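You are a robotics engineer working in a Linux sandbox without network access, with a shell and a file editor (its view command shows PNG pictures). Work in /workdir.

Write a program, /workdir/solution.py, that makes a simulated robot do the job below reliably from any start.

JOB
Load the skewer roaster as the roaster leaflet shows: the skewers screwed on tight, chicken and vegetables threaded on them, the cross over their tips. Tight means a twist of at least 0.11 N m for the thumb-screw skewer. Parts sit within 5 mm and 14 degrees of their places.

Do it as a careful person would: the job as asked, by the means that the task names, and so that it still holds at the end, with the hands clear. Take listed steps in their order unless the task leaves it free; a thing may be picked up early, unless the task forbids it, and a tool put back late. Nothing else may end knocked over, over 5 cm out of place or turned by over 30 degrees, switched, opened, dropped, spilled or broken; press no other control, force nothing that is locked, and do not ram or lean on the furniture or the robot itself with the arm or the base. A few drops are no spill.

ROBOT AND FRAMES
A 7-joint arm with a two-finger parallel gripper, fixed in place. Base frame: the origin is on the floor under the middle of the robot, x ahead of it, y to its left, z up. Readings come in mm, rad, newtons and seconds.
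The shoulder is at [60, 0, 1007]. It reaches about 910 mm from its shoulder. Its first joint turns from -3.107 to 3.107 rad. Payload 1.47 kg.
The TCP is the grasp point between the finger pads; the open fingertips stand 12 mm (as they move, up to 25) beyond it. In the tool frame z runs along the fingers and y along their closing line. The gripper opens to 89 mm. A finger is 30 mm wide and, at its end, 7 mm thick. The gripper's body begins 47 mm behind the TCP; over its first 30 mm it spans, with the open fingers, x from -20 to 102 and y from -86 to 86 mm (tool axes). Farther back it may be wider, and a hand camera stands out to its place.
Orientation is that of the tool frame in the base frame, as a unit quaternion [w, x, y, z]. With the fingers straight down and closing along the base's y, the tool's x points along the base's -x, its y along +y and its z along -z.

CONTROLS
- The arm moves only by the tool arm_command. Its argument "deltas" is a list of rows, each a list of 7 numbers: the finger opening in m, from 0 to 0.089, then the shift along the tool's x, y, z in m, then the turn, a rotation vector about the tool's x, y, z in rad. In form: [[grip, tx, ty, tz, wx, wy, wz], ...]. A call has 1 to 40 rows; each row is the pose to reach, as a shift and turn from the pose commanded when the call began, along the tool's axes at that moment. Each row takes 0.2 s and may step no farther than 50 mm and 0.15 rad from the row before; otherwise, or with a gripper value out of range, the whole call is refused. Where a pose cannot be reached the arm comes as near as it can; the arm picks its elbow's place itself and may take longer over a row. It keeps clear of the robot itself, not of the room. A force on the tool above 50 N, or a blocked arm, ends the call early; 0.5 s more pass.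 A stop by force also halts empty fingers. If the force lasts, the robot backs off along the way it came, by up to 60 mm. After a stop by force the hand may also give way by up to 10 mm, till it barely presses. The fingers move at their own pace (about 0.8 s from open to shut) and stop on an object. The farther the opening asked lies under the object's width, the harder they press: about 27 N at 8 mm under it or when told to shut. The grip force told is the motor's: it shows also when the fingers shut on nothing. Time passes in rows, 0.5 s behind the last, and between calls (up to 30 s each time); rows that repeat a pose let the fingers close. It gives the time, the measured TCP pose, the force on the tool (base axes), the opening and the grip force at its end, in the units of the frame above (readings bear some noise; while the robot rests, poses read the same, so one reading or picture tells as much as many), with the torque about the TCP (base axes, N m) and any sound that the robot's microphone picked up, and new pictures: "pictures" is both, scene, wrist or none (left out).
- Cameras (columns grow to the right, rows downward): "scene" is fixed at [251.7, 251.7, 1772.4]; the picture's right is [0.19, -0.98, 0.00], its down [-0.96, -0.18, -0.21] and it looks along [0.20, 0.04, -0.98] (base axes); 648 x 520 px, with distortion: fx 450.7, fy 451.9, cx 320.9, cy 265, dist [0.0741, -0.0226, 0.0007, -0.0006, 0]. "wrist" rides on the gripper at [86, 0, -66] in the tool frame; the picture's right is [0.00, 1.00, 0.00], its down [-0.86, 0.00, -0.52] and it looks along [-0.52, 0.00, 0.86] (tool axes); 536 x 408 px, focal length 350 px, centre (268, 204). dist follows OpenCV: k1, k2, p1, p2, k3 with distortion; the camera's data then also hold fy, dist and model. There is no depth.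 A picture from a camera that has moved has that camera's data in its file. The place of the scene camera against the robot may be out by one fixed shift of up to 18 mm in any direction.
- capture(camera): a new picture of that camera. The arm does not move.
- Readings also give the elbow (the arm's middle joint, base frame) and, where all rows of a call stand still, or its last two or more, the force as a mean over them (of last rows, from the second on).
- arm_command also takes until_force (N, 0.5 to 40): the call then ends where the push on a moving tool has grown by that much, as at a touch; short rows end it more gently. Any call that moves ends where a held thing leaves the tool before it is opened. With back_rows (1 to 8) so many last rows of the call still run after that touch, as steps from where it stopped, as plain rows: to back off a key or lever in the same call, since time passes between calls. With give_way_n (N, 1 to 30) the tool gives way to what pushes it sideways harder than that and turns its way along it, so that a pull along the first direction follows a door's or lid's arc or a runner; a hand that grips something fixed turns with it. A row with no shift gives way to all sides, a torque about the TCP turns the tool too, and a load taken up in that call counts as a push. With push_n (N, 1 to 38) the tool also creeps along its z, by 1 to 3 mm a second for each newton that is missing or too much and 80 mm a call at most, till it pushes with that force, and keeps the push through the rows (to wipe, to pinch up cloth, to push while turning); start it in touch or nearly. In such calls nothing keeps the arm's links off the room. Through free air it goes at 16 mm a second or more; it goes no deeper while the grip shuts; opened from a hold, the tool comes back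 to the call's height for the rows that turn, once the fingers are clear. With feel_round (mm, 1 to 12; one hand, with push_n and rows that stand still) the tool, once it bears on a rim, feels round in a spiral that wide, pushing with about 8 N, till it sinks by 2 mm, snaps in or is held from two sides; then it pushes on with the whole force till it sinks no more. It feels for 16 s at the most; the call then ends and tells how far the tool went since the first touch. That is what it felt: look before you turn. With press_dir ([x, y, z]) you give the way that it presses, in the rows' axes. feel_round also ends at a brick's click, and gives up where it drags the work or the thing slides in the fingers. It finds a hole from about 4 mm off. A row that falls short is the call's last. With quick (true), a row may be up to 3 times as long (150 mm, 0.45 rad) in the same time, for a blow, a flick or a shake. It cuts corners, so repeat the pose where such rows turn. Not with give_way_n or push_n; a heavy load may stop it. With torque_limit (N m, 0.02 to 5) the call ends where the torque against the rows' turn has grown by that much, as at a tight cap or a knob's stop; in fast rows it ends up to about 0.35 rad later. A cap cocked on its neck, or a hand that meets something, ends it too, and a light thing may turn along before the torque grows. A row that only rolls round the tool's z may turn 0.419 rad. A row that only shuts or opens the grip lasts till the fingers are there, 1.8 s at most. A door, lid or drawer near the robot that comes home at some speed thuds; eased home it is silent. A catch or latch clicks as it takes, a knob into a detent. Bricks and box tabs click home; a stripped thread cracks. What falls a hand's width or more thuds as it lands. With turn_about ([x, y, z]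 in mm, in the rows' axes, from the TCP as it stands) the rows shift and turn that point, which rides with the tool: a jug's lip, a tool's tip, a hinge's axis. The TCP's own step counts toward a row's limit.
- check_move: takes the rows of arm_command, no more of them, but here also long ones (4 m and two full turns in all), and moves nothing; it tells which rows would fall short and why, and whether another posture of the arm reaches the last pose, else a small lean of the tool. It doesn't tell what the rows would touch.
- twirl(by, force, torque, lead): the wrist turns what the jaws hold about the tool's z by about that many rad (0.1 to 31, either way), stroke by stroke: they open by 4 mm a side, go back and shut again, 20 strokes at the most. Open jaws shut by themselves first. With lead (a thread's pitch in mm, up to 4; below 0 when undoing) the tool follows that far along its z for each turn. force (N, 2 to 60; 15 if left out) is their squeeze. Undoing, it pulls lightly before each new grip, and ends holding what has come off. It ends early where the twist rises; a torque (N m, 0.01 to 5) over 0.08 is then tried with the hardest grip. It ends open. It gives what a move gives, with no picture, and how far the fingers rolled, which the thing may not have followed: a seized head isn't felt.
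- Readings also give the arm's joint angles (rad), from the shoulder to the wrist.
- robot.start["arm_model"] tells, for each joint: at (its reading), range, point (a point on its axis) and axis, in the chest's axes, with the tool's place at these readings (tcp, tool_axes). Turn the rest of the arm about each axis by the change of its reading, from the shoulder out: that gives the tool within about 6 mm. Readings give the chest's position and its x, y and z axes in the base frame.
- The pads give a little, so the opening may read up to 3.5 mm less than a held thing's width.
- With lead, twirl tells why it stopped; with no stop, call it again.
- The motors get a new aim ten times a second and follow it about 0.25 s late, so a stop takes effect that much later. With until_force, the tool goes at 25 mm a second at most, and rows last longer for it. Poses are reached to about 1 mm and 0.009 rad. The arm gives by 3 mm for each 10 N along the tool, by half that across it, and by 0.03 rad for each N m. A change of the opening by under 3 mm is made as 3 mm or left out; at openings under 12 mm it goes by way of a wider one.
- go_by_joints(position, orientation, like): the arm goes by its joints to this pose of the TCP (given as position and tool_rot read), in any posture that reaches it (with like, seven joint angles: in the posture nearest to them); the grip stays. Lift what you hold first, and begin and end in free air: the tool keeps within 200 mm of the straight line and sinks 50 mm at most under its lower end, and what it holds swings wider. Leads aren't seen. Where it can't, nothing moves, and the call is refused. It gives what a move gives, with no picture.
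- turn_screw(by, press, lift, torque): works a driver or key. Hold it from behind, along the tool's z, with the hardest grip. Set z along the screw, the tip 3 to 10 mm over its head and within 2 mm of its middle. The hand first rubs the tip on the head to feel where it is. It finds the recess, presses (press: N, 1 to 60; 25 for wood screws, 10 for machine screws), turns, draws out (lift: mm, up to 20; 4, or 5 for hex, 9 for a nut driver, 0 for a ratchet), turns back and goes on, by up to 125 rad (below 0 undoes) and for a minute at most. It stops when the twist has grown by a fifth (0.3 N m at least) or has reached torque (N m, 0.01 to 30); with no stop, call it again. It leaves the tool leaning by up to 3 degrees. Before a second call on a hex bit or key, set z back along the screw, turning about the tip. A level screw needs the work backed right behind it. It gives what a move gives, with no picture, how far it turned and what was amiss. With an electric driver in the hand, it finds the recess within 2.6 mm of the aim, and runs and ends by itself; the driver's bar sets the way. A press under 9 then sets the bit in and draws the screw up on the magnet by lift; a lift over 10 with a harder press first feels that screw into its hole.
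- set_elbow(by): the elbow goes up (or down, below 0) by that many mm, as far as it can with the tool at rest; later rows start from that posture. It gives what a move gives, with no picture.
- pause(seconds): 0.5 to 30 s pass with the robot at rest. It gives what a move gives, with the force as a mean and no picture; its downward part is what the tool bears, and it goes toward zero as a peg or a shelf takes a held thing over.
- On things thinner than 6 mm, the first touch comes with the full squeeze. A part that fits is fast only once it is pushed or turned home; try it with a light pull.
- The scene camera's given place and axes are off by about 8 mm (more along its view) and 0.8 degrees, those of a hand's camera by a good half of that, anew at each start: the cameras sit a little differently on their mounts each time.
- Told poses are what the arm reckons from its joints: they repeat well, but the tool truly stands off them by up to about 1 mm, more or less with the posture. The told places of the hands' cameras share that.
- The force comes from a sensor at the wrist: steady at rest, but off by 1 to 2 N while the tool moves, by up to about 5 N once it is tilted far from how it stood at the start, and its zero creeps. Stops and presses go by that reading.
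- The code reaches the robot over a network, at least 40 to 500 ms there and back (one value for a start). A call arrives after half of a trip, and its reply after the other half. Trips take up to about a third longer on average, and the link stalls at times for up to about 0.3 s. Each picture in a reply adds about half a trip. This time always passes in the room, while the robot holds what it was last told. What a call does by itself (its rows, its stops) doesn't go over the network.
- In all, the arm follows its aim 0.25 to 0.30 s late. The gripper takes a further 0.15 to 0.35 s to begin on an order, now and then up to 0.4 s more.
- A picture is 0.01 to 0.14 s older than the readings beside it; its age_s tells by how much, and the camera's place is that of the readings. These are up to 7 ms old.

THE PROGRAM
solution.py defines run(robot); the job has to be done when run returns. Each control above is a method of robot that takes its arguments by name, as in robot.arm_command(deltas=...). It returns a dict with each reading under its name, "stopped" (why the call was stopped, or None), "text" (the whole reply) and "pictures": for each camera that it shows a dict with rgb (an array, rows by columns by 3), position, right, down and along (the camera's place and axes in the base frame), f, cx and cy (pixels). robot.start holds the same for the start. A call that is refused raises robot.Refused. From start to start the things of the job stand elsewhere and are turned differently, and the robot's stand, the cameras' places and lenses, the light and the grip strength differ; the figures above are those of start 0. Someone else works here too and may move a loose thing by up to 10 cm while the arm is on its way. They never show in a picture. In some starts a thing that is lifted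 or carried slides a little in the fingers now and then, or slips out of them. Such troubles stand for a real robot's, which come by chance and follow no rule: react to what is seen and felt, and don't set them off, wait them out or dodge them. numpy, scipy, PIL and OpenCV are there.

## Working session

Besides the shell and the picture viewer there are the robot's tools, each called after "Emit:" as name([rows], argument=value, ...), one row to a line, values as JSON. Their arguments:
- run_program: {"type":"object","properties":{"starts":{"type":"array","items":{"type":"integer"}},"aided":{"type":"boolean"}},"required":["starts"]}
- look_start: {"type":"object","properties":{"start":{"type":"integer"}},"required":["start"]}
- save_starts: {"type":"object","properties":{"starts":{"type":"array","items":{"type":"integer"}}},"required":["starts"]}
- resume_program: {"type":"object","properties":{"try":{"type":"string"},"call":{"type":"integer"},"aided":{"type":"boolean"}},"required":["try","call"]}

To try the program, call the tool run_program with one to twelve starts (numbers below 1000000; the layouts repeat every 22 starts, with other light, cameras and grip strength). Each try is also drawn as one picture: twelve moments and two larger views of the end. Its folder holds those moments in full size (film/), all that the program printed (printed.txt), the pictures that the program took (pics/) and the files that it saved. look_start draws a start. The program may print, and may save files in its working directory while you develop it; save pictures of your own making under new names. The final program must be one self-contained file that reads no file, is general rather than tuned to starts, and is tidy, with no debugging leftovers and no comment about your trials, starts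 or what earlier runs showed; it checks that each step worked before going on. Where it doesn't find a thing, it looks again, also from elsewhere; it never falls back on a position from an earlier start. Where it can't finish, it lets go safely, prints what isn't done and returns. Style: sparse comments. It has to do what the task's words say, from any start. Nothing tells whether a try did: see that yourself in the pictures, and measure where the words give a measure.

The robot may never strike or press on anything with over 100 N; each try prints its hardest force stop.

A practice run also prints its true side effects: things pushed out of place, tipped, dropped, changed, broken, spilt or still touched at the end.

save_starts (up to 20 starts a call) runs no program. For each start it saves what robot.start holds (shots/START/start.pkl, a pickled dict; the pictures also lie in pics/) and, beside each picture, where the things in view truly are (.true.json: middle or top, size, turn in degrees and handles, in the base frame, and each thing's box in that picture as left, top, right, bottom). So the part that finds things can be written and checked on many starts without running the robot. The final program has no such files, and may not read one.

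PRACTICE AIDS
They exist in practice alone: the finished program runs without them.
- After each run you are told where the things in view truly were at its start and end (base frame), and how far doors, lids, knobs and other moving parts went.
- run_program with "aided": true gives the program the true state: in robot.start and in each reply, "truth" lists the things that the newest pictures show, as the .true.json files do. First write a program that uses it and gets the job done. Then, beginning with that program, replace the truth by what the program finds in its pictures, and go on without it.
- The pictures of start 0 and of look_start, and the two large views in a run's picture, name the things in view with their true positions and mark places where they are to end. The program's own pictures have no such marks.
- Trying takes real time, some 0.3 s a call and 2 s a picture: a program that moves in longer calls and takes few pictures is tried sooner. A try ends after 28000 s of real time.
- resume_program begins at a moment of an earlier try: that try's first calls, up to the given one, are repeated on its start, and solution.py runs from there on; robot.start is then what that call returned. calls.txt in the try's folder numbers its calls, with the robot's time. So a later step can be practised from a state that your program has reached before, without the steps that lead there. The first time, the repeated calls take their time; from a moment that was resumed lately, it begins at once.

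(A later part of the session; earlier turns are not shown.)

```bash
cd /workdir; cat solution.py | head -420
```

```text
"""Load the skewer roaster: screw on four skewers, thread the food, set the cross on top.

Lengths are in mm, angles in rad. A tool attitude is a yaw (where the hand camera stands, seen
from above) and a lean about the closing line (above 0 the camera rises).
"""
from collections import namedtuple
from contextlib import suppress
from functools import cached_property
from itertools import permutations, product

import cv2
import numpy as np
from scipy.optimize import least_squares
from scipy.spatial.transform import Rotation

UP = np.array([0.0, 0.0, 1.0])
QUARTER = np.pi / 2

# The robot.
SHOULDER = np.array([60.0, 0.0, 1007.0])
FLANGE, WRIST_OFFSET, REACH, TWIST_LIMIT, OPEN = 247.0, 76.0, 635.0, 2.65, 89.0

# The parts; heights of the dish count from the counter.
COUNTER_GUESS = 740.0
TRAY_FLOOR, DISH_FLOOR = 4.0, 7.0
RIM_R, RIM_Z, RIM_BEAD = 99.7, 18.8, 2.3
ENAMEL_R, ENAMEL_Z = 97.5, 20.2
STUD_CIRCLE, WASHER_R, WASHER_Z, STUD_Z = 56.57, 12.1, 11.0, 18.0
NUT_R, NUT_H, ROD_R, SKEWER_H, PITCH = 12.85, 18.0, 2.45, 112.0, 1.25
TIP_Z = WASHER_Z + SKEWER_H
FOOD_R, HOLE_R, HOLE_SUNK = 19.0, 3.7, 0.8
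FOOD_H = {"chicken": 28.0, "pepper": 16.0, "courgette": 16.0}
ARM_HALF, ARM_LENGTH, PLATE_H, EYE_R = 10.75, 69.4, 2.2, 4.4
KNOB_R, CROSS_H = 11.0, 34.0
ROD_GRIP, LYING_GRIP, LYING_STEP = 74.0, 45.0, 1.25
LEAFLET_HALF, LEAFLET_TOP, LEAFLET_DEPTH = 211.0, 260.0, 152.0

Thing = namedtuple("Thing", "kind foot yaw")


def turn(vector):
    return Rotation.from_rotvec(vector).as_matrix()


def wrap(angle, period=2 * np.pi):
    return (angle + period / 2) % period - period / 2


def heading(angle):
    angle = np.asarray(angle, float)
    return np.stack([np.cos(angle), np.sin(angle), 0 * angle], -1)


def bearing(vector):
    return np.arctan2(vector[1], vector[0])


def unit(vector):
    return vector / np.maximum(np.linalg.norm(vector, axis=-1, keepdims=True), 1e-9)


def at(place, z):
    return np.array([place[0], place[1], z], float)


def apart(a, b):
    return float(np.hypot(a[0] - b[0], a[1] - b[1]))


def attitude(yaw, lean=0.0):
    c, s = np.cos(yaw), np.sin(yaw)
    return np.array([[c, s, 0], [s, -c, 0], [0, 0, -1.0]]) @ turn([0, lean, 0])


def tool_axes(reading):
    w, x, y, z = reading["tool_rot"]
    return Rotation.from_quat([x, y, z, w]).as_matrix()


def fingertip(opening):
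    """How far the fingertips stand beyond the TCP; they swing on 55 mm links."""
    return np.sqrt(55.0 ** 2 - (opening / 2 - 8.8) ** 2) - 30.0


# ---------------------------------------------------------------- pictures

def camera_axes(picture):
    return np.stack([picture["right"], picture["down"], picture["along"]], 1).astype(float)


class Mount:
    """The hand camera's place on the tool: as told, and the error found by calibration."""

    def __init__(self, reading):
        picture, axes = reading["pictures"]["wrist"], tool_axes(reading)
        self.place = axes.T @ (picture["position"] - np.array(reading["position"]))
        self.axes = axes.T @ camera_axes(picture)
        self.correct(np.zeros(6))

    def correct(self, error):
        self.true_place = self.place + error[:3]
        self.true_axes = turn(error[3:6] / 100) @ self.axes


class Picture:
    def __init__(self, picture):
        self.rgb = picture["rgb"].astype(np.float32)
        r, g, b = self.rgb.transpose(2, 0, 1)
        self.red = (r - g) - 0.7 * np.abs(g - b)
        self.grey, self.bright = self.rgb.mean(2), np.minimum(self.rgb.max(2), 140)
        self.focal = np.array([picture["f"], picture.get("fy", picture["f"])])
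        self.middle = np.array([picture["cx"], picture["cy"]])
        self.radial = picture.get("dist", (0.0, 0.0))[:2]
        self.told_place, self.told_axes = np.array(picture["position"], float), camera_axes(picture)
        self.free = np.zeros(self.grey.shape, np.float32)
        self.free[3:-3, 3:-3] = 1

    @property
    def place(self):
        return self.told_place

    @property
    def axes(self):
        return self.told_axes

    @cached_property
    def logs(self):
        return cv2.GaussianBlur(np.log(self.rgb + 25), (0, 0), 0.7)

    @cached_property
    def slopes(self):
        """The picture's gradient, relative to its brightness."""
        return cv2.Sobel(self.logs, -1, 1, 0) / 8, cv2.Sobel(self.logs, -1, 0, 1) / 8

    def project(self, points):
        local = (points - self.place) @ self.axes
        flat = np.clip(local[..., :2] / np.maximum(local[..., 2:], 1.0), -1.5, 1.5)
        r2 = (flat ** 2).sum(-1, keepdims=True)
        return self.middle + self.focal * flat * (1 + r2 * (self.radial[0] + r2 * self.radial[1]))

    def ray(self, pixels):
        flat = (pixels - self.middle) / self.focal
        return np.concatenate([flat, np.ones_like(flat[..., :1])], -1) @ self.axes.T

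    def on_level(self, pixels, z):
        ray = self.ray(pixels)
        return self.place + ray * (z - self.place[2]) / np.minimum(ray[..., 2:], -0.05)

    def sample(self, image, points):
        return pick(image, self.project(points))

    def shows(self, points):
        return self.sample(self.free, points) > 0.99


class View(Picture):
    """A picture of the hand camera, with the tool's pose and the fingers masked out."""

    def __init__(self, reading, mount):
        super().__init__(reading["pictures"]["wrist"])
        self.mount = mount
        self.tool = self.told_axes @ mount.axes.T
        self.tcp = self.told_place - self.tool @ mount.place
        self.opening = reading["gripper_width"]
        half, tip = self.opening / 2, fingertip(self.opening)
        self.unmasked = self.free.copy()
        for side in (-1, 1):
            for depth, outer, end in ((17, 11, tip + 1.5), (19, 15, tip - 14), (22, 40, tip - 36)):
                box = [[x, side * y, z] for x in (-depth, depth) for y in (half - 0.5, half + outer)
                       for z in (end, -35)]
                self.hide(self.world(np.array(box)))

    def hide(self, corners):
        cv2.fillConvexPoly(self.free, cv2.convexHull(self.project(corners).astype(np.int32)), 0)

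    @property
    def place(self):
        return self.tcp + self.tool @ self.mount.true_place

    @property
    def axes(self):
        return self.tool @ self.mount.true_axes

    def world(self, local):
        return self.tcp + local @ self.tool.T

    def local(self, points):
        return (points - self.tcp) @ self.tool


def pick(image, pixels):
    flat = pixels.reshape(-1, 2).astype(np.float32)
    count = len(flat)
    flat = np.pad(flat, ((0, -count % 512 + 512), (0, 0))).reshape(-1, 512, 2)
    values = cv2.remap(image, flat, None, cv2.INTER_LINEAR)
    return values.reshape((-1,) + image.shape[2:])[:count].reshape(pixels.shape[:-1] + image.shape[2:])


def ground(centre, half, step, z, yaw=0.0):
    """A level grid of points whose column count grows along the yaw."""
    ticks = np.arange(-half, half + step / 2, step)
    return at(centre, z) + ticks[:, None] * heading(yaw) + ticks[:, None, None] * heading(yaw + QUARTER)


def radii(half, step):
    ticks = np.arange(-(half // step), half // step + 1) * step
    return np.hypot(*np.meshgrid(ticks, ticks))


def mean_over(image, mask):
    return cv2.filter2D(image.astype(np.float32), -1, (mask / mask.sum()).astype(np.float32))


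def peaks(score, grid, least, spacing, most):
    score, found = score.copy(), []
    while len(found) < most and score.max() > least:
        index = np.unravel_index(score.argmax(), score.shape)
        found.append((grid[index].copy(), float(score[index])))
        score[np.linalg.norm(grid - grid[index], axis=-1) < spacing] = -np.inf
    return found


# ---------------------------------------------------------------- fitting outlines

# Points of an outline, the way out of the part there, and which of them show. With a channel,
# that channel falls (sign 1) or rises (sign -1) on the way out; without, any step of colour counts.
Edge = namedtuple("Edge", "points along out shown channel sign", defaults=(True, None, 1))
Fit = namedtuple("Fit", "x support seen")


def circle(centre, radius, count, axes=np.eye(3)):
    angles = np.linspace(0, 2 * np.pi, count, endpoint=False)
    out = heading(angles) @ axes.T
    return Edge(centre + radius * out, heading(angles + QUARTER) @ axes.T, out)


def line(start, end, count, out):
    points = np.linspace(start, end, count)
    return Edge(points, np.tile(unit(end - start), (count, 1)), np.tile(out, (count, 1)))


def flanks(view, start, end, radius, count):
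    """The two silhouette lines of a cylinder."""
    side = unit(np.cross(end - start, start - view.place))
    return [line(start + s * radius * side, end + s * radius * side, count, s * side) for s in (-1, 1)]


def facing_away(view, edge):
    """Above 0 where the wall under a level outline is turned away from the camera."""
    sight = edge.points - view.place
    return (sight * edge.out).sum(1) / np.abs(sight[:, 2])


def clearness(view, points, along):
    """From 0 to 1: how clearly an edge of the picture runs through each point, along the given way."""
    pixels = view.project(points)
    tangent = unit(view.project(points + along) - pixels)
    normal = tangent[..., ::-1] * [-1, 1]
    best = 0
    for offset in (-1, 0, 1):
        dx, dy = (pick(slope, pixels + offset * normal) for slope in view.slopes)
        across, lengthwise = (np.abs(dx * way[..., :1] + dy * way[..., 1:]).max(-1) for way in (normal, tangent))
        best = np.maximum(best, (across - 2 * lengthwise) / 0.04)
    return np.minimum(best, 1) * (pick(view.free, pixels) > 0.99)


def seek(view, edge, reach):
    """Finds the picture's edge across each point: its pixels, normals, and which were seen and found."""
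    pixels = view.project(edge.points)
    along = unit(view.project(edge.points + 0.1 * edge.along) - pixels)
    normal = along[:, ::-1] * [-1, 1]
    outward = ((view.project(edge.points + 0.1 * edge.out) - pixels) * normal).sum(1)
    normal *= np.where(outward < 0, -1, 1)[:, None]
    steps = np.arange(-reach - 1, reach + 1.1, 0.5)
    across = pixels[:, None] + steps[:, None] * normal[:, None]
    image = getattr(view, edge.channel or "rgb")
    profile = np.mean([pick(image, across + k * along[:, None]) for k in (-1, 0, 1)], 0)
    fall = profile[:, :-2] - profile[:, 2:]
    strength = edge.sign * fall if edge.channel else np.linalg.norm(fall, axis=2)
    best = (strength[:, 1:-1] * (1 - 0.5 * (steps[2:-2] / reach) ** 2)).argmax(1) + 1
    before, peak, after = (strength[np.arange(len(best)), best + k] for k in (-1, 0, 1))
    offset = steps[best + 1] + 0.25 * np.clip((before - after) / np.minimum(before - 2 * peak + after, -1e-6), -2, 2)
    hit = pixels + offset[:, None] * normal
    free = view.unmasked if edge.channel == "grey" and edge.sign < 0 else view.free
    glare = pick(view.grey, across).min(1) > 247
    seen = edge.shown & (pick(free, pixels) > 0.99) & ~glare
    return hit, normal, seen, seen & (peak > 4) & (peak >= 0.9 * np.maximum(before, after))


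def fit(views, outline, start, slack, reaches):
    """Fits outline(view, x) to the views; slack is how far each of x may be expected from start."""
    start = np.array(start, float)
    x = start
    for reach in reaches:
        marks = [[seek(view, edge, reach) for edge in outline(view, x)] for view in views]

        def misses(x):
            return np.concatenate([((view.project(edge.points) - hit) * normal).sum(1)[found]
                                   for view, row in zip(views, marks)
                                   for edge, (hit, normal, _, found) in zip(outline(view, x), row)])

        def residuals(x):
            miss = misses(x) / 0.6
            cost = 2 * (np.hypot(1, miss) - 1) if reach > 3 else np.log1p(miss ** 2)
            return np.r_[0.6 * np.sign(miss) * np.sqrt(cost), (x - start) / slack]

        x = least_squares(residuals, x, x_scale="jac", max_nfev=10).x
    seen = sum(mark[2].sum() for row in marks for mark in row)
    return Fit(x, (np.abs(misses(x)) < 1.0).sum() / max(seen, 1), seen)


# ---------------------------------------------------------------- the dish

def find_rim(picture, z, centre, half):
    """The best place for the red rim, and the share of it that shows there."""
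    grid = ground(centre, half + 110, 3.0, z + RIM_Z)
    red = picture.sample(picture.red / (picture.rgb[..., 0] + 40), grid) * picture.shows(grid)
    thin = cv2.morphologyEx(red, cv2.MORPH_TOPHAT, cv2.getStructuringElement(cv2.MORPH_ELLIPSE, (9, 9)))
    marked = cv2.dilate(((thin > 0.1) & (red > 0.12)).astype(np.uint8), np.ones((3, 3)))
    r = radii(120, 3.0)
    score = mean_over(marked, np.abs(r - RIM_R - 1) < 2) - mean_over(marked, np.abs(r - 84) < 5)
    return peaks(score, grid, -1, 1, 1)[0]


def studs(dish):
    return dish[:3] + STUD_CIRCLE * heading(dish[3] + QUARTER * np.arange(4))


def find_studs(views, centre):
    """The dish's yaw, at which the washers' outlines show best."""
    angles = np.radians(np.arange(90))
    places = [studs(np.r_[centre, angle]) + WASHER_Z * UP for angle in angles]
    washer = circle(0, WASHER_R, 24)
    points = np.array(places)[:, :, None] + washer.points
    return angles[sum(clearness(view, points, washer.along).mean((1, 2)) for view in views).argmax()]


def rim_outline(view, dish):
    bead = circle(dish[:3] + RIM_Z * UP, RIM_R, 120)
    away = facing_away(view, bead)
    side = unit(np.cross(bead.points - view.place, bead.along))
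    side *= np.sign((side * bead.out).sum(1, keepdims=True))
    enamel = circle(dish[:3] + ENAMEL_Z * UP, ENAMEL_R, 120)
    return [Edge(bead.points + RIM_BEAD * side, bead.along, side, away > 0.1, "red"),
            Edge(bead.points - RIM_BEAD * side, bead.along, -side, away < 0.15, "red"),
            Edge(enamel.points, enamel.along, -enamel.out, away > 0.25, "red")]


def washer_outline(view, stud):
    top = circle(stud + WASHER_Z * UP, WASHER_R, 32)
    return [top._replace(shown=facing_away(view, top) > -0.05)]


def finger_outline(view):
    edges, pad = [], view.opening / 2 + 0.45
    for side in (-1, 1):
        for start, end, out in (([-11, pad, 11.9], [10, pad, 11.9], [0, -1, 0]),
                                ([-14.9, pad, 8], [-14.9, pad, -8], [0, -1, 0]),
                                ([15, pad + 3, 12], [15, pad + 5.5, 12], [0, 0, 1])):
            start, end, out = (np.array(v) * [1, side, 1] for v in (start, end, out))
            edge = line(view.world(start), view.world(end), 8, view.tool @ out)
            edges.append(edge._replace(channel="grey", sign=-1))
    return edges


def calibrate(views, mount, dish):
    """Fits the camera's mount and the dish's pose together, to the dish and the fingertips."""
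    def outline(view, x, parts):
        mount.correct(x[4:])
        edges = rim_outline(view, x[:4])
        if parts > 0:
            edges += [edge for stud in studs(x[:4]) for edge in washer_outline(view, stud)]
        return edges + (finger_outline(view) if parts > 1 else [])

    slack = np.array([30, 30, 30, 0.1, 5, 5, 5, 1, 1, 1])
    x = np.r_[dish[:3], 0, np.zeros(6)]
    x = fit(views, lambda v, x: outline(v, x, 0), x, slack, (24, 12, 6)).x
    mount.correct(x[4:])
    x[3] = find_studs(views, x[:3])
    x = fit(views, lambda v, x: outline(v, x, 1), x, slack, (6, 3)).x
    result = fit(views, lambda v, x: outline(v, x, 2), x, slack, (16, 5, 2))
    mount.correct(result.x[4:])
    return result._replace(x=result.x[:4])


def find_leaflet(views, centre, back):
    """The middle of the leaflet's foot, where wood turns to paper, the way it leans, and how clear it is."""
    def warmth(view, grid):
        colours = view.sample(view.rgb, grid)
        return (colours[..., 0] - colours[..., 2]) / (colours.max(2) + 5)

    around = ground(centre + 200 * heading(back), 400, 8.0, centre[2])
    paper, wood = np.quantile(np.concatenate([warmth(view, around)[view.shows(around)] for view in views]), (0.1, 0.7))
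    depths, sides = np.meshgrid(np.arange(80, 320, 3.0), np.arange(-450, 450, 3.0))
    kernel = np.tile(np.r_[np.ones(8), 0, -np.ones(8)], (int(LEAFLET_HALF / 1.5), 1)).astype(np.float32)
    found = []
    for yaw in back + np.radians(np.arange(-45, 46, 1.5)):
        grid = centre + depths[..., None] * heading(yaw) + sides[..., None] * heading(yaw + QUARTER)
        total, weight = np.zeros((2,) + depths.shape, np.float32)
        for view in views:
            shown = view.shows(grid)
            total += shown * np.clip(4 * (warmth(view, grid) - paper) / (wood - paper) - 2, -1, 1)
            weight += shown
        score = cv2.filter2D(total / np.maximum(weight, 1), -1, kernel / np.abs(kernel).sum())
        found += [(foot, yaw, value) for foot, value in peaks(score - (np.abs(sides) > 220), grid, -1, 1, 1)]
    return max(found, key=lambda each: each[2])


# ---------------------------------------------------------------- skewers and the cross

def upright_edges(view):
    """From 0 to 1: how clearly each pixel lies on an edge that is upright in the room."""
    rows, columns = np.indices(view.grey.shape)
    points = view.place + 300 * view.ray(np.stack([columns, rows], -1))
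    up = unit(view.project(points + UP) - view.project(points))
    dx, dy = view.slopes
    across = np.abs(dx * up[..., 1:] - dy * up[..., :1]).max(2)
    along = np.abs(dx * up[..., :1] + dy * up[..., 1:]).max(2)
    return cv2.dilate(np.clip((across - 2 * along) / 0.04, 0, 1).astype(np.float32), np.ones((2, 2)))
```

```bash
cd /workdir; sed -n 420,900p solution.py
```

```text
def find_rods(views, centre, half, floor):
    """Feet of upright skewers: places over which several views show both flanks of a rod."""
    grid = ground(centre, half, 1.5, floor)
    total, weight = np.zeros((2,) + grid.shape[:2])
    for view in views:
        edges = upright_edges(view)
        side = ROD_R * unit(np.cross(grid - view.place, UP))
        aside = np.linalg.norm((grid - view.place)[..., :2], axis=-1) > 25
        for height in np.linspace(NUT_H + 8, SKEWER_H - 10, 7):
            points = grid + height * UP
            shown = view.shows(points) & aside
            total += shown * np.minimum(view.sample(edges, points + side), view.sample(edges, points - side))
            weight += shown
    return peaks(total / np.maximum(weight, 14), grid, 0.4, 24, 12)


def rod_outline(view, foot, axis=UP, low=NUT_H + 5, high=SKEWER_H - 8, count=16):
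    return flanks(view, foot + low * axis, foot + high * axis, ROD_R, count)


def nut_outline(view, foot, axes=np.eye(3)):
    axis = axes[:, 2]
    top, bottom = circle(foot + NUT_H * axis, NUT_R - 0.2, 24, axes), circle(foot, NUT_R - 0.2, 24, axes)
    return [top, bottom._replace(shown=(unit(view.place - foot) * bottom.out).sum(1) > 0.1)] + flanks(
        view, foot + 3 * axis, foot + (NUT_H - 3) * axis, NUT_R - 0.2, 4)


def fit_skewer(views, foot):
    """Where an upright skewer's foot stands."""
    x = fit(views, rod_outline, foot, (5, 5, 0.01), (4, 2)).x
    return fit(views, lambda view, x: rod_outline(view, x) + nut_outline(view, x), x, (5, 5, 5), (4, 2))


def locate_skewers(views, centre, half, counter):
    fits = [fit_skewer(views, foot) for foot, _ in find_rods(views, centre, half, counter + TRAY_FLOOR)]
    return [Thing("skewer", each.x, 0.0) for each in fits if each.support > 0.72 and each.seen > 80]


def rod_clearness(views, points, axis=UP):
    """From 0 to 1: how clearly both flanks of a rod show at the points, as a mean over their first index."""
    total = weight = 0
    for view in views:
        side = ROD_R * unit(np.cross(points - view.place, axis))
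        total += np.minimum(clearness(view, points + side, axis), clearness(view, points - side, axis)).sum(0)
        weight += view.shows(points).sum(0)
    return total / np.maximum(weight, 14)


def find_discs(views, centre, half, z, radius):
    """Places at this height where the views agree on a level circle of this size."""
    step = 1.5
    grid = ground(centre, half + radius, step, z)
    score = 0
    for angle in np.arange(0, np.pi, np.pi / 8):
        clear = sum(clearness(view, grid, heading(angle + QUARTER)) for view in views)
        shift = np.round(radius / step * heading(angle)[1::-1]).astype(int)
        score = score + np.minimum(np.roll(clear, shift, (0, 1)), np.roll(clear, -shift, (0, 1)))
    return [place for place, _ in peaks(score, grid, 0, 12, 12)]


def plate_outline(top, axes):
    """The cross's flat part: the sides and ends of its arms, and their eyes."""
    edges = []
    for k in range(4):
        along, across = heading(k * QUARTER) @ axes.T, heading((k + 1) * QUARTER) @ axes.T
        end = top + ARM_LENGTH * along
        edges += [line(top + 22 * along + side * ARM_HALF * across, end - 2 * along + side * ARM_HALF * across,
                       10, side * across) for side in (-1, 1)]
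        edges += [line(end - 7 * across, end + 7 * across, 4, along),
                  circle(top + STUD_CIRCLE * along, EYE_R, 12, axes)]
    return edges


def knob_outline(top, axes):
    return [circle(top + (CROSS_H - PLATE_H - 0.3) * axes[:, 2], KNOB_R, 24, axes)]


def find_cross(views, centre, half, floor):
    """The place and yaw at which the cross's outline shows best."""
    yaws = np.radians(np.arange(0, 90, 2))
    outlines = [plate_outline(np.zeros(3), turn(yaw * UP)) + 3 * knob_outline(np.zeros(3), np.eye(3)) for yaw in yaws]
    points, along = (np.array([np.concatenate([edge[k] for edge in edges]) for edges in outlines]) for k in (0, 1))
    options = []
    for knob in find_discs(views, centre, half, floor + CROSS_H, KNOB_R):
        top = at(knob, floor + PLATE_H)
        score = sum(np.sqrt(clearness(view, top + points, along)).mean(1) for view in views)
        options.append((score.max(), np.r_[top, yaws[score.argmax()]]))
    return [cross for _, cross in sorted(options, key=lambda option: -option[0])[:2]]


def fit_cross(views, cross):
    """The middle of the plate's top, its yaw, and its tilt about x and y."""
    return fit(views, lambda view, x: plate_outline(x[:3], turn([*x[4:], 0]) @ turn(x[3] * UP)),
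               np.r_[cross, 0, 0][:6], (5, 5, 2, 0.1, 0.03, 0.03), (8, 5, 3, 2))


def locate_cross(views, centre, half, floor):
    fits = [fit_cross(views, cross) for cross in find_cross(views, centre, half, floor)]
    found = sorted((each for each in fits if each.support > 0.68 and each.seen > 100), key=lambda each: -each.support)
    return [Thing("cross", each.x[:3] - PLATE_H * UP, each.x[3]) for each in found[:1]]


# ---------------------------------------------------------------- food

def saturation(colours):
    return np.ptp(colours, axis=1) / (colours.max(1) + 5)


def food_kind(colours):
    """Tells the food by the hue of its least glaring pixels; None if they are of no food."""
    strength = saturation(colours)
    r, g, b = colours[strength >= np.quantile(strength, 0.6)].mean(0)
    hue = (g - b) / max(r - b, 1)
    kind = "pepper" if hue < 0.18 else "chicken" if hue < 0.76 else "courgette"
    coloured = np.quantile(strength, 0.8) > (0.15 if hue > 0.9 else 0.22)
    return kind if coloured and b < min(r, g) + 25 else None


def top_face(hole, axes=np.eye(3)):
    return np.concatenate([circle(hole, radius, 16, axes).points for radius in (7, 10, 13)])


def find_food(view, centre, half, floor):
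    """The kind and the top of each piece whose hole shows in this view."""
    grid = ground(centre, half, 1.0, floor + 22)
    bright = cv2.GaussianBlur(view.sample(view.rgb.max(2), grid), (0, 0), 1.0) + 8
    ring = (np.abs(radii(9, 1.0) - 7.5) < 0.7).astype(np.uint8)
    score = (1 - bright / cv2.erode(bright, ring)) * cv2.erode(view.shows(grid).astype(np.uint8), ring)
    found = []
    for point, _ in peaks(score, grid, 0.3, 20, 24):
        kind = food_kind(view.sample(view.rgb, top_face(point)))
        if kind:
            found.append((kind, view.on_level(view.project(point), floor + FOOD_H[kind])))
    return found


def hole_outline(hole, radius):
    edge = circle(hole, radius, 20)
    return [edge._replace(out=-edge.out, channel="bright")]


def fit_hole(views, hole, slack):
    """The middle of a piece's hole, at its top."""
    result = fit(views, lambda view, x: hole_outline(x[:3], x[3]), np.r_[hole, HOLE_R], (*slack, 0.5), (6, 3, 2))
    return result._replace(x=result.x[:3])


def hole_yaw(views, hole):
    """The yaw of a piece's flats, from the corners of its square hole."""
    angles = np.linspace(0, 2 * np.pi, 48, endpoint=False)
    points = hole + np.arange(1, 6.6, 0.25)[:, None, None] * heading(angles)
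    corners = 0j
    for view in views:
        if view.shows(points).all():
            light = view.sample(view.rgb.max(2), points)
            inside, outside = light[:4].mean(), np.quantile(light[-4:], 0.2)
            dark = np.clip(2 * (outside - light) / max(outside - inside, 5) - 0.6, 0, 1)
            corners += (dark.sum(0) * np.exp(4j * angles)).mean()
    return np.angle(-corners) / 4


def meeting_point(views, points):
    """Where the views' lines of sight to these points come nearest to each other."""
    sights = [unit(point - view.place) for view, point in zip(views, points)]
    normals = [np.eye(3) - np.outer(sight, sight) for sight in sights]
    return np.linalg.solve(sum(normals) + 0.005 * np.eye(3),
                           sum(n @ point for n, point in zip(normals, points)) + 0.005 * np.mean(points, 0))


def locate_food(views, centre, half, counter):
    """The pieces whose holes show in two views or more."""
    groups = []
    for view in views:
        for kind, top in find_food(view, centre, half, counter + TRAY_FLOOR):
            group = next((group for group in groups if apart(group[0][2], top) < 11), None)
            if group is None:
                groups.append([(view, kind, top)])
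            else:
                group.append((view, kind, top))
    things = []
    for group in groups:
        if len(group) > 1:
            showing, kinds, tops = zip(*group)
            kind = max(kinds, key=kinds.count)
            hole = fit_hole(showing, meeting_point(showing, tops), (5, 5, 5))
            foot = hole.x - (FOOD_H[kind] - HOLE_SUNK) * UP
            if hole.support > 0.6 and -4 < foot[2] - counter < DISH_FLOOR + 6:
                things.append(Thing(kind, foot, hole_yaw(showing, hole.x)))
    return things


# ---------------------------------------------------------------- parts that have fallen

def find_leaning(views, centre, half, counter):
    """Skewers that stand askew, each as the upright one that has its rod's grip in the same place."""
    def outline(view, x):
        axes = turn([*x[3:], 0])
        return rod_outline(view, x[:3], axes[:, 2]) + nut_outline(view, x[:3], axes)

    ticks = np.arange(-0.45, 0.46, 0.025)
    tilts = np.stack(np.meshgrid(ticks, ticks, 0), -1).reshape(-1, 3)
    axes = Rotation.from_rotvec(tilts).apply(UP)
    for rise in (4, -1):
        for top in find_discs(views, centre, half, counter + TRAY_FLOOR + NUT_H + rise, NUT_R - 0.2):
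            scores = rod_clearness(views, top + np.linspace(10, 84, 8)[:, None, None] * axes, axes)
            best = scores.argmax()
            if scores[best] > 0.6:
                start = np.r_[top - NUT_H * axes[best], tilts[best, :2]]
                skewer = fit(views, outline, start, (5, 5, 5, 0.05, 0.05), (4, 3, 2))
                if skewer.support > 0.72:
                    yield Thing("skewer", skewer.x[:3] + ROD_GRIP * (turn([*skewer.x[3:], 0]) @ UP - UP), 0.0)


def lying_height(kind):
    return NUT_R - 2 if kind == "skewer" else FOOD_R


def patch(image, lengthwise, sideways):
    """For each point of a grid, the mean over a rectangle given by two spans in mm from that point."""
    spans = np.round(np.array([lengthwise, sideways]) / LYING_STEP).astype(int)
    size = spans[:, 1] - spans[:, 0] + 1
    return np.roll(cv2.blur(image, size.tolist(), anchor=(0, 0)), -spans[::-1, 0], (0, 1))


def food_rater(view, kind):
    """Rates the points of a grid by how well the piece's colour fills a rectangle of its size there."""
    tint = (view.logs[..., 0] - view.logs[..., 1]) * (-1 if kind == "courgette" else 1)
    tint = np.clip((tint - np.quantile(tint[view.free > 0], 0.88)) / 0.15, 0, 1) * view.free
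    half = FOOD_H[kind] / 2

    def rate(grid):
        filled = view.sample(tint, grid)
        return (1.8 * patch(filled, (1 - half, half - 1), (1 - FOOD_R, FOOD_R - 1))
                - 1.3 * patch(filled, (-half - 5, half + 5), (-FOOD_R - 5, FOOD_R + 5)))

    return rate


def skewer_rater(view):
    """Rates the points of a grid by how clearly the flanks of a rod and the outline of a nut show there."""
    foot, top, tip = np.array([0, NUT_H, SKEWER_H]) - LYING_GRIP
    layers = np.dstack([view.logs[..., ::2], view.free])

    def rate(grid):
        image = view.sample(layers, grid)
        dx, dy = (np.maximum(*cv2.split(np.abs(cv2.Sobel(image, -1, *order)))[:2]) / 8 for order in ((1, 0), (0, 1)))
        along, across = (cv2.dilate(np.clip((a - 2 * b) / 0.06, 0, 1) * image[..., 2], np.ones((3, 3)))
                         for a, b in ((dy, dx), (dx, dy)))

        def sides(start, end, radius):
            return [patch(along, (start, end), (y, y)) for y in (-radius, radius)]

        beyond = np.maximum(*(np.minimum(*sides(x, x + 17, ROD_R)) for x in (foot - 25, tip + 10)))
        rod = np.minimum(*sides(top + 4, tip - 10, ROD_R)) - 0.5 * beyond
        nut = np.minimum(*np.subtract(sides(foot + 3, top - 3, NUT_R), 0.6 * np.array(sides(top + 8, top + 45, NUT_R))))
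        ends = np.minimum(*(patch(across, (x - 1, x + 1), (-10, 10)) for x in (foot, top)))
        return np.cbrt(np.maximum(rod, 0) * np.maximum(nut, 0) * (0.25 + ends))

    return rate


def find_lying(view, kind, centre, half, counter):
    """The best score for a lying part, and the part: where to grip its axis, and the way its top points."""
    rate = skewer_rater(view) if kind == "skewer" else food_rater(view, kind)
    found = []
    for yaw in np.radians(np.arange(0, 360, 3) if kind == "skewer" else np.arange(0, 180, 6)):
        grid = ground(centre, half + 70, LYING_STEP, counter + lying_height(kind) + 2, yaw)
        margin = (slice(int(70 / LYING_STEP), -int(70 / LYING_STEP)),) * 2
        best = peaks(rate(grid)[margin], grid[margin], -1, 1, 1)
        found += [(score, Thing(kind, point, yaw)) for point, score in best]
    return max(found, key=lambda each: each[0])


# ---------------------------------------------------------------- the arm

class Trouble(Exception):
    """A step did not work."""


class Hopeless(Trouble):
    """A step cannot work."""


class Pose(namedtuple("Pose", "position yaw lean")):
    @property
    def axes(self):
        return attitude(self.yaw, self.lean)

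    def shifted(self, shift):
        return self._replace(position=self.position + shift)

    def at_height(self, z):
        return self._replace(position=at(self.position, z))


def pose_with(local, point, yaw, lean=0.0):
    """The pose that brings a point of the tool to a point of the room."""
    return Pose(point - attitude(yaw, lean) @ local, yaw, lean)


def rolled(pose, start, end):
    """Poses that roll an upright tool from one angle past this pose to another."""
    angles = np.linspace(start, end, int(abs(end - start) / 0.4) + 2)[1:]
    return [pose._replace(yaw=pose.yaw + angle) for angle in angles]


def azimuth(point):
    return bearing(point - SHOULDER)


def twist(pose):
    """About how far the last joint is turned."""
    return wrap(pose.yaw - azimuth(pose.position))


def reachable(pose):
    along = pose.axes[:, 2]
    wrist = pose.position - FLANGE * along - SHOULDER
    wrist -= WRIST_OFFSET * unit(wrist - along * (wrist @ along))
    return 170 < np.linalg.norm(wrist) < REACH and abs(twist(pose)) < TWIST_LIMIT


class Arm:
    def __init__(self, robot):
        self.robot = robot
        self.reading = robot.start
        self.mount = Mount(robot.start)
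        self.opening = OPEN
        self.take_measured_pose()

    @property
    def position(self):
        return np.array(self.reading["position"], float)

    @property
    def width(self):
        return self.reading["gripper_width"]

    @property
    def squeeze(self):
        return self.reading["grip_force"]

    @property
    def pose(self):
        position, axes = self.aim
        return Pose(position, np.arctan2(axes[0, 1], -axes[1, 1]), np.arctan2(axes[2, 0], -axes[2, 2]))

    @property
    def contorted(self):
        """Whether the elbow has swung far out or the wrist has flipped."""
        joints = self.reading["joint angles"]
        return abs(joints[2]) > 1.1 or abs(joints[4]) > 1.6

    def take_measured_pose(self):
        self.aim = self.position, tool_axes(self.reading)

    def send(self, rows, **options):
        try:
            self.reading = self.robot.arm_command(deltas=[list(map(float, row)) for row in rows], **options)
        except self.robot.Refused as refusal:
            raise Trouble(f"a move was refused: {refusal}") from refusal
        return self.reading["stopped"]

    def row(self, pose, opening):
        position, axes = self.aim
        return np.r_[opening / 1000, axes.T @ (pose.position - position) / 1000,
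                     Rotation.from_matrix(axes.T @ pose.axes).as_rotvec()]

    def follow(self, poses, openings=None, **options):
        """Goes through the poses, one to a row; returns why it stopped early, or None."""
        steps = list(zip(poses, openings or [self.opening] * len(poses)))
        while steps:
            rows = []
            for pose, opening in steps[:40]:
                rows.append(self.row(pose, opening))
                if np.linalg.norm(rows[-1][4:]) > 2.7:
                    break
            last, steps = steps[len(rows) - 1][0], steps[len(rows):]
            stopped = self.send(rows, **({} if steps and "pictures" in options else options))
            if stopped:
                self.take_measured_pose()
                return stopped
            self.aim = last.position, last.axes
        return None

    def way_to(self, goal, step=40.0, turn_step=0.13):
        """Poses that swing round the shoulder and keep the last joint within its range."""
        def polar(pose):
            return np.array([apart(pose.position, SHOULDER), azimuth(pose.position), pose.position[2],
                             twist(pose), pose.lean])

        start, end = polar(self.pose), polar(goal)
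        wound = -self.reading["joint angles"][6]
        start[3] = wound + wrap(start[3] - wound)
        change = end - start
        length = np.linalg.norm([change[0], change[1] * max(start[0], end[0]), change[2]])
        count = int(max(length / step, np.hypot(change[1] + change[3], change[4]) / turn_step)) + 1
        return [Pose(at(SHOULDER + r * heading(around), z), around + wrist, lean)
                for r, around, z, wrist, lean in np.linspace(start, end, count + 1)[1:]]

    def go(self, poses, **options):
        """Follows the poses through free air and makes sure that it has arrived."""
        goal = poses[-1]
        for _ in range(3):
            stopped = self.follow(poses + [goal] * 2, **options)
            if stopped:
                raise Trouble("the arm was stopped: " + stopped)
            turned = Rotation.from_matrix(goal.axes.T @ tool_axes(self.reading)).magnitude()
            if np.abs(goal.position - self.position).max() < 0.85 and turned < 0.011:
                return
            self.take_measured_pose()
            if np.linalg.norm(self.force()) > 14:
                raise Trouble("the hand has met something")
            poses = self.way_to(goal)
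        if np.linalg.norm(goal.position - self.position) > 3:
            raise Trouble("a pose is out of reach")

    def move(self, goal, step=40.0, **options):
        self.go(self.way_to(goal, step), **options)

    def feel(self, goal, step, force, **options):
        """Moves until the tool meets something; tells whether it did."""
        stopped = self.follow(self.way_to(goal, step) + [goal], until_force=force, **options)
        if stopped and "force" not in stopped:
            raise Trouble("the arm was stopped: " + stopped)
        return bool(stopped)

    def sink(self, z, step):
        """Lowers the tool, which gives way sideways; tells whether it got down to z freely."""
        touched = self.feel(self.pose.at_height(z), step, 4, give_way_n=2)
        self.take_measured_pose()
        return not touched

    def straighten(self):
        """Brings the elbow back over the arm, high above the counter."""
        around, wrist = azimuth(self.position), np.clip(-self.reading["joint angles"][6], -2, 2)
        pose = Pose(at(SHOULDER + 380 * heading(around), SHOULDER[2] + 60), around + wrist, 0.0)
        x, y, z, w = Rotation.from_matrix(pose.axes).as_quat()
        with suppress(Trouble):
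            self.move(pose)
        try:
            self.reading = self.robot.go_by_joints(position=pose.position.tolist(), orientation=[w, x, y, z],
                                                   like=[around, -0.3, 0, 2.0, 0, 1.4, -wrist])
        except self.robot.Refused:
            return
        self.take_measured_pose()

    def rest(self, rows, **options):
        return self.send([[self.opening / 1000, 0, 0, 0, 0, 0, 0]] * rows, **options)

    def grip(self, opening):
        self.opening = opening
        self.rest(3)

    def view(self):
        """The picture that came with the last move, or a new one."""
        if "wrist" not in (self.reading.get("pictures") or {}):
            self.rest(1, pictures="wrist")
        return View(self.reading, self.mount)

    def force(self):
        return np.array(self.reading.get("mean force", self.reading["force"]))


def refine(thing, views):
    """Fits a thing to all its views; the last must still show it in place."""
    if thing.kind == "skewer":
        result = fit_skewer(views, thing.foot)
        last = fit(views[-1:], lambda view, x: rod_outline(view, x) + nut_outline(view, x), result.x, 0.1, (2,))
        better = thing._replace(foot=result.x)
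    elif thing.kind == "cross":
        result = fit_cross(views, np.r_[thing.foot + PLATE_H * UP, thing.yaw])
        last = fit_cross(views[-1:], result.x)
        better = thing._replace(foot=result.x[:3] - PLATE_H * UP, yaw=result.x[3])
    else:
        rise = (FOOD_H[thing.kind] - HOLE_SUNK) * UP
        result = fit_hole(views, thing.foot + rise, (2, 2, 2))
        last = fit_hole(views[-1:], result.x, (1, 1, 0.01))
        better = thing._replace(foot=result.x - rise, yaw=hole_yaw(views, result.x))
```

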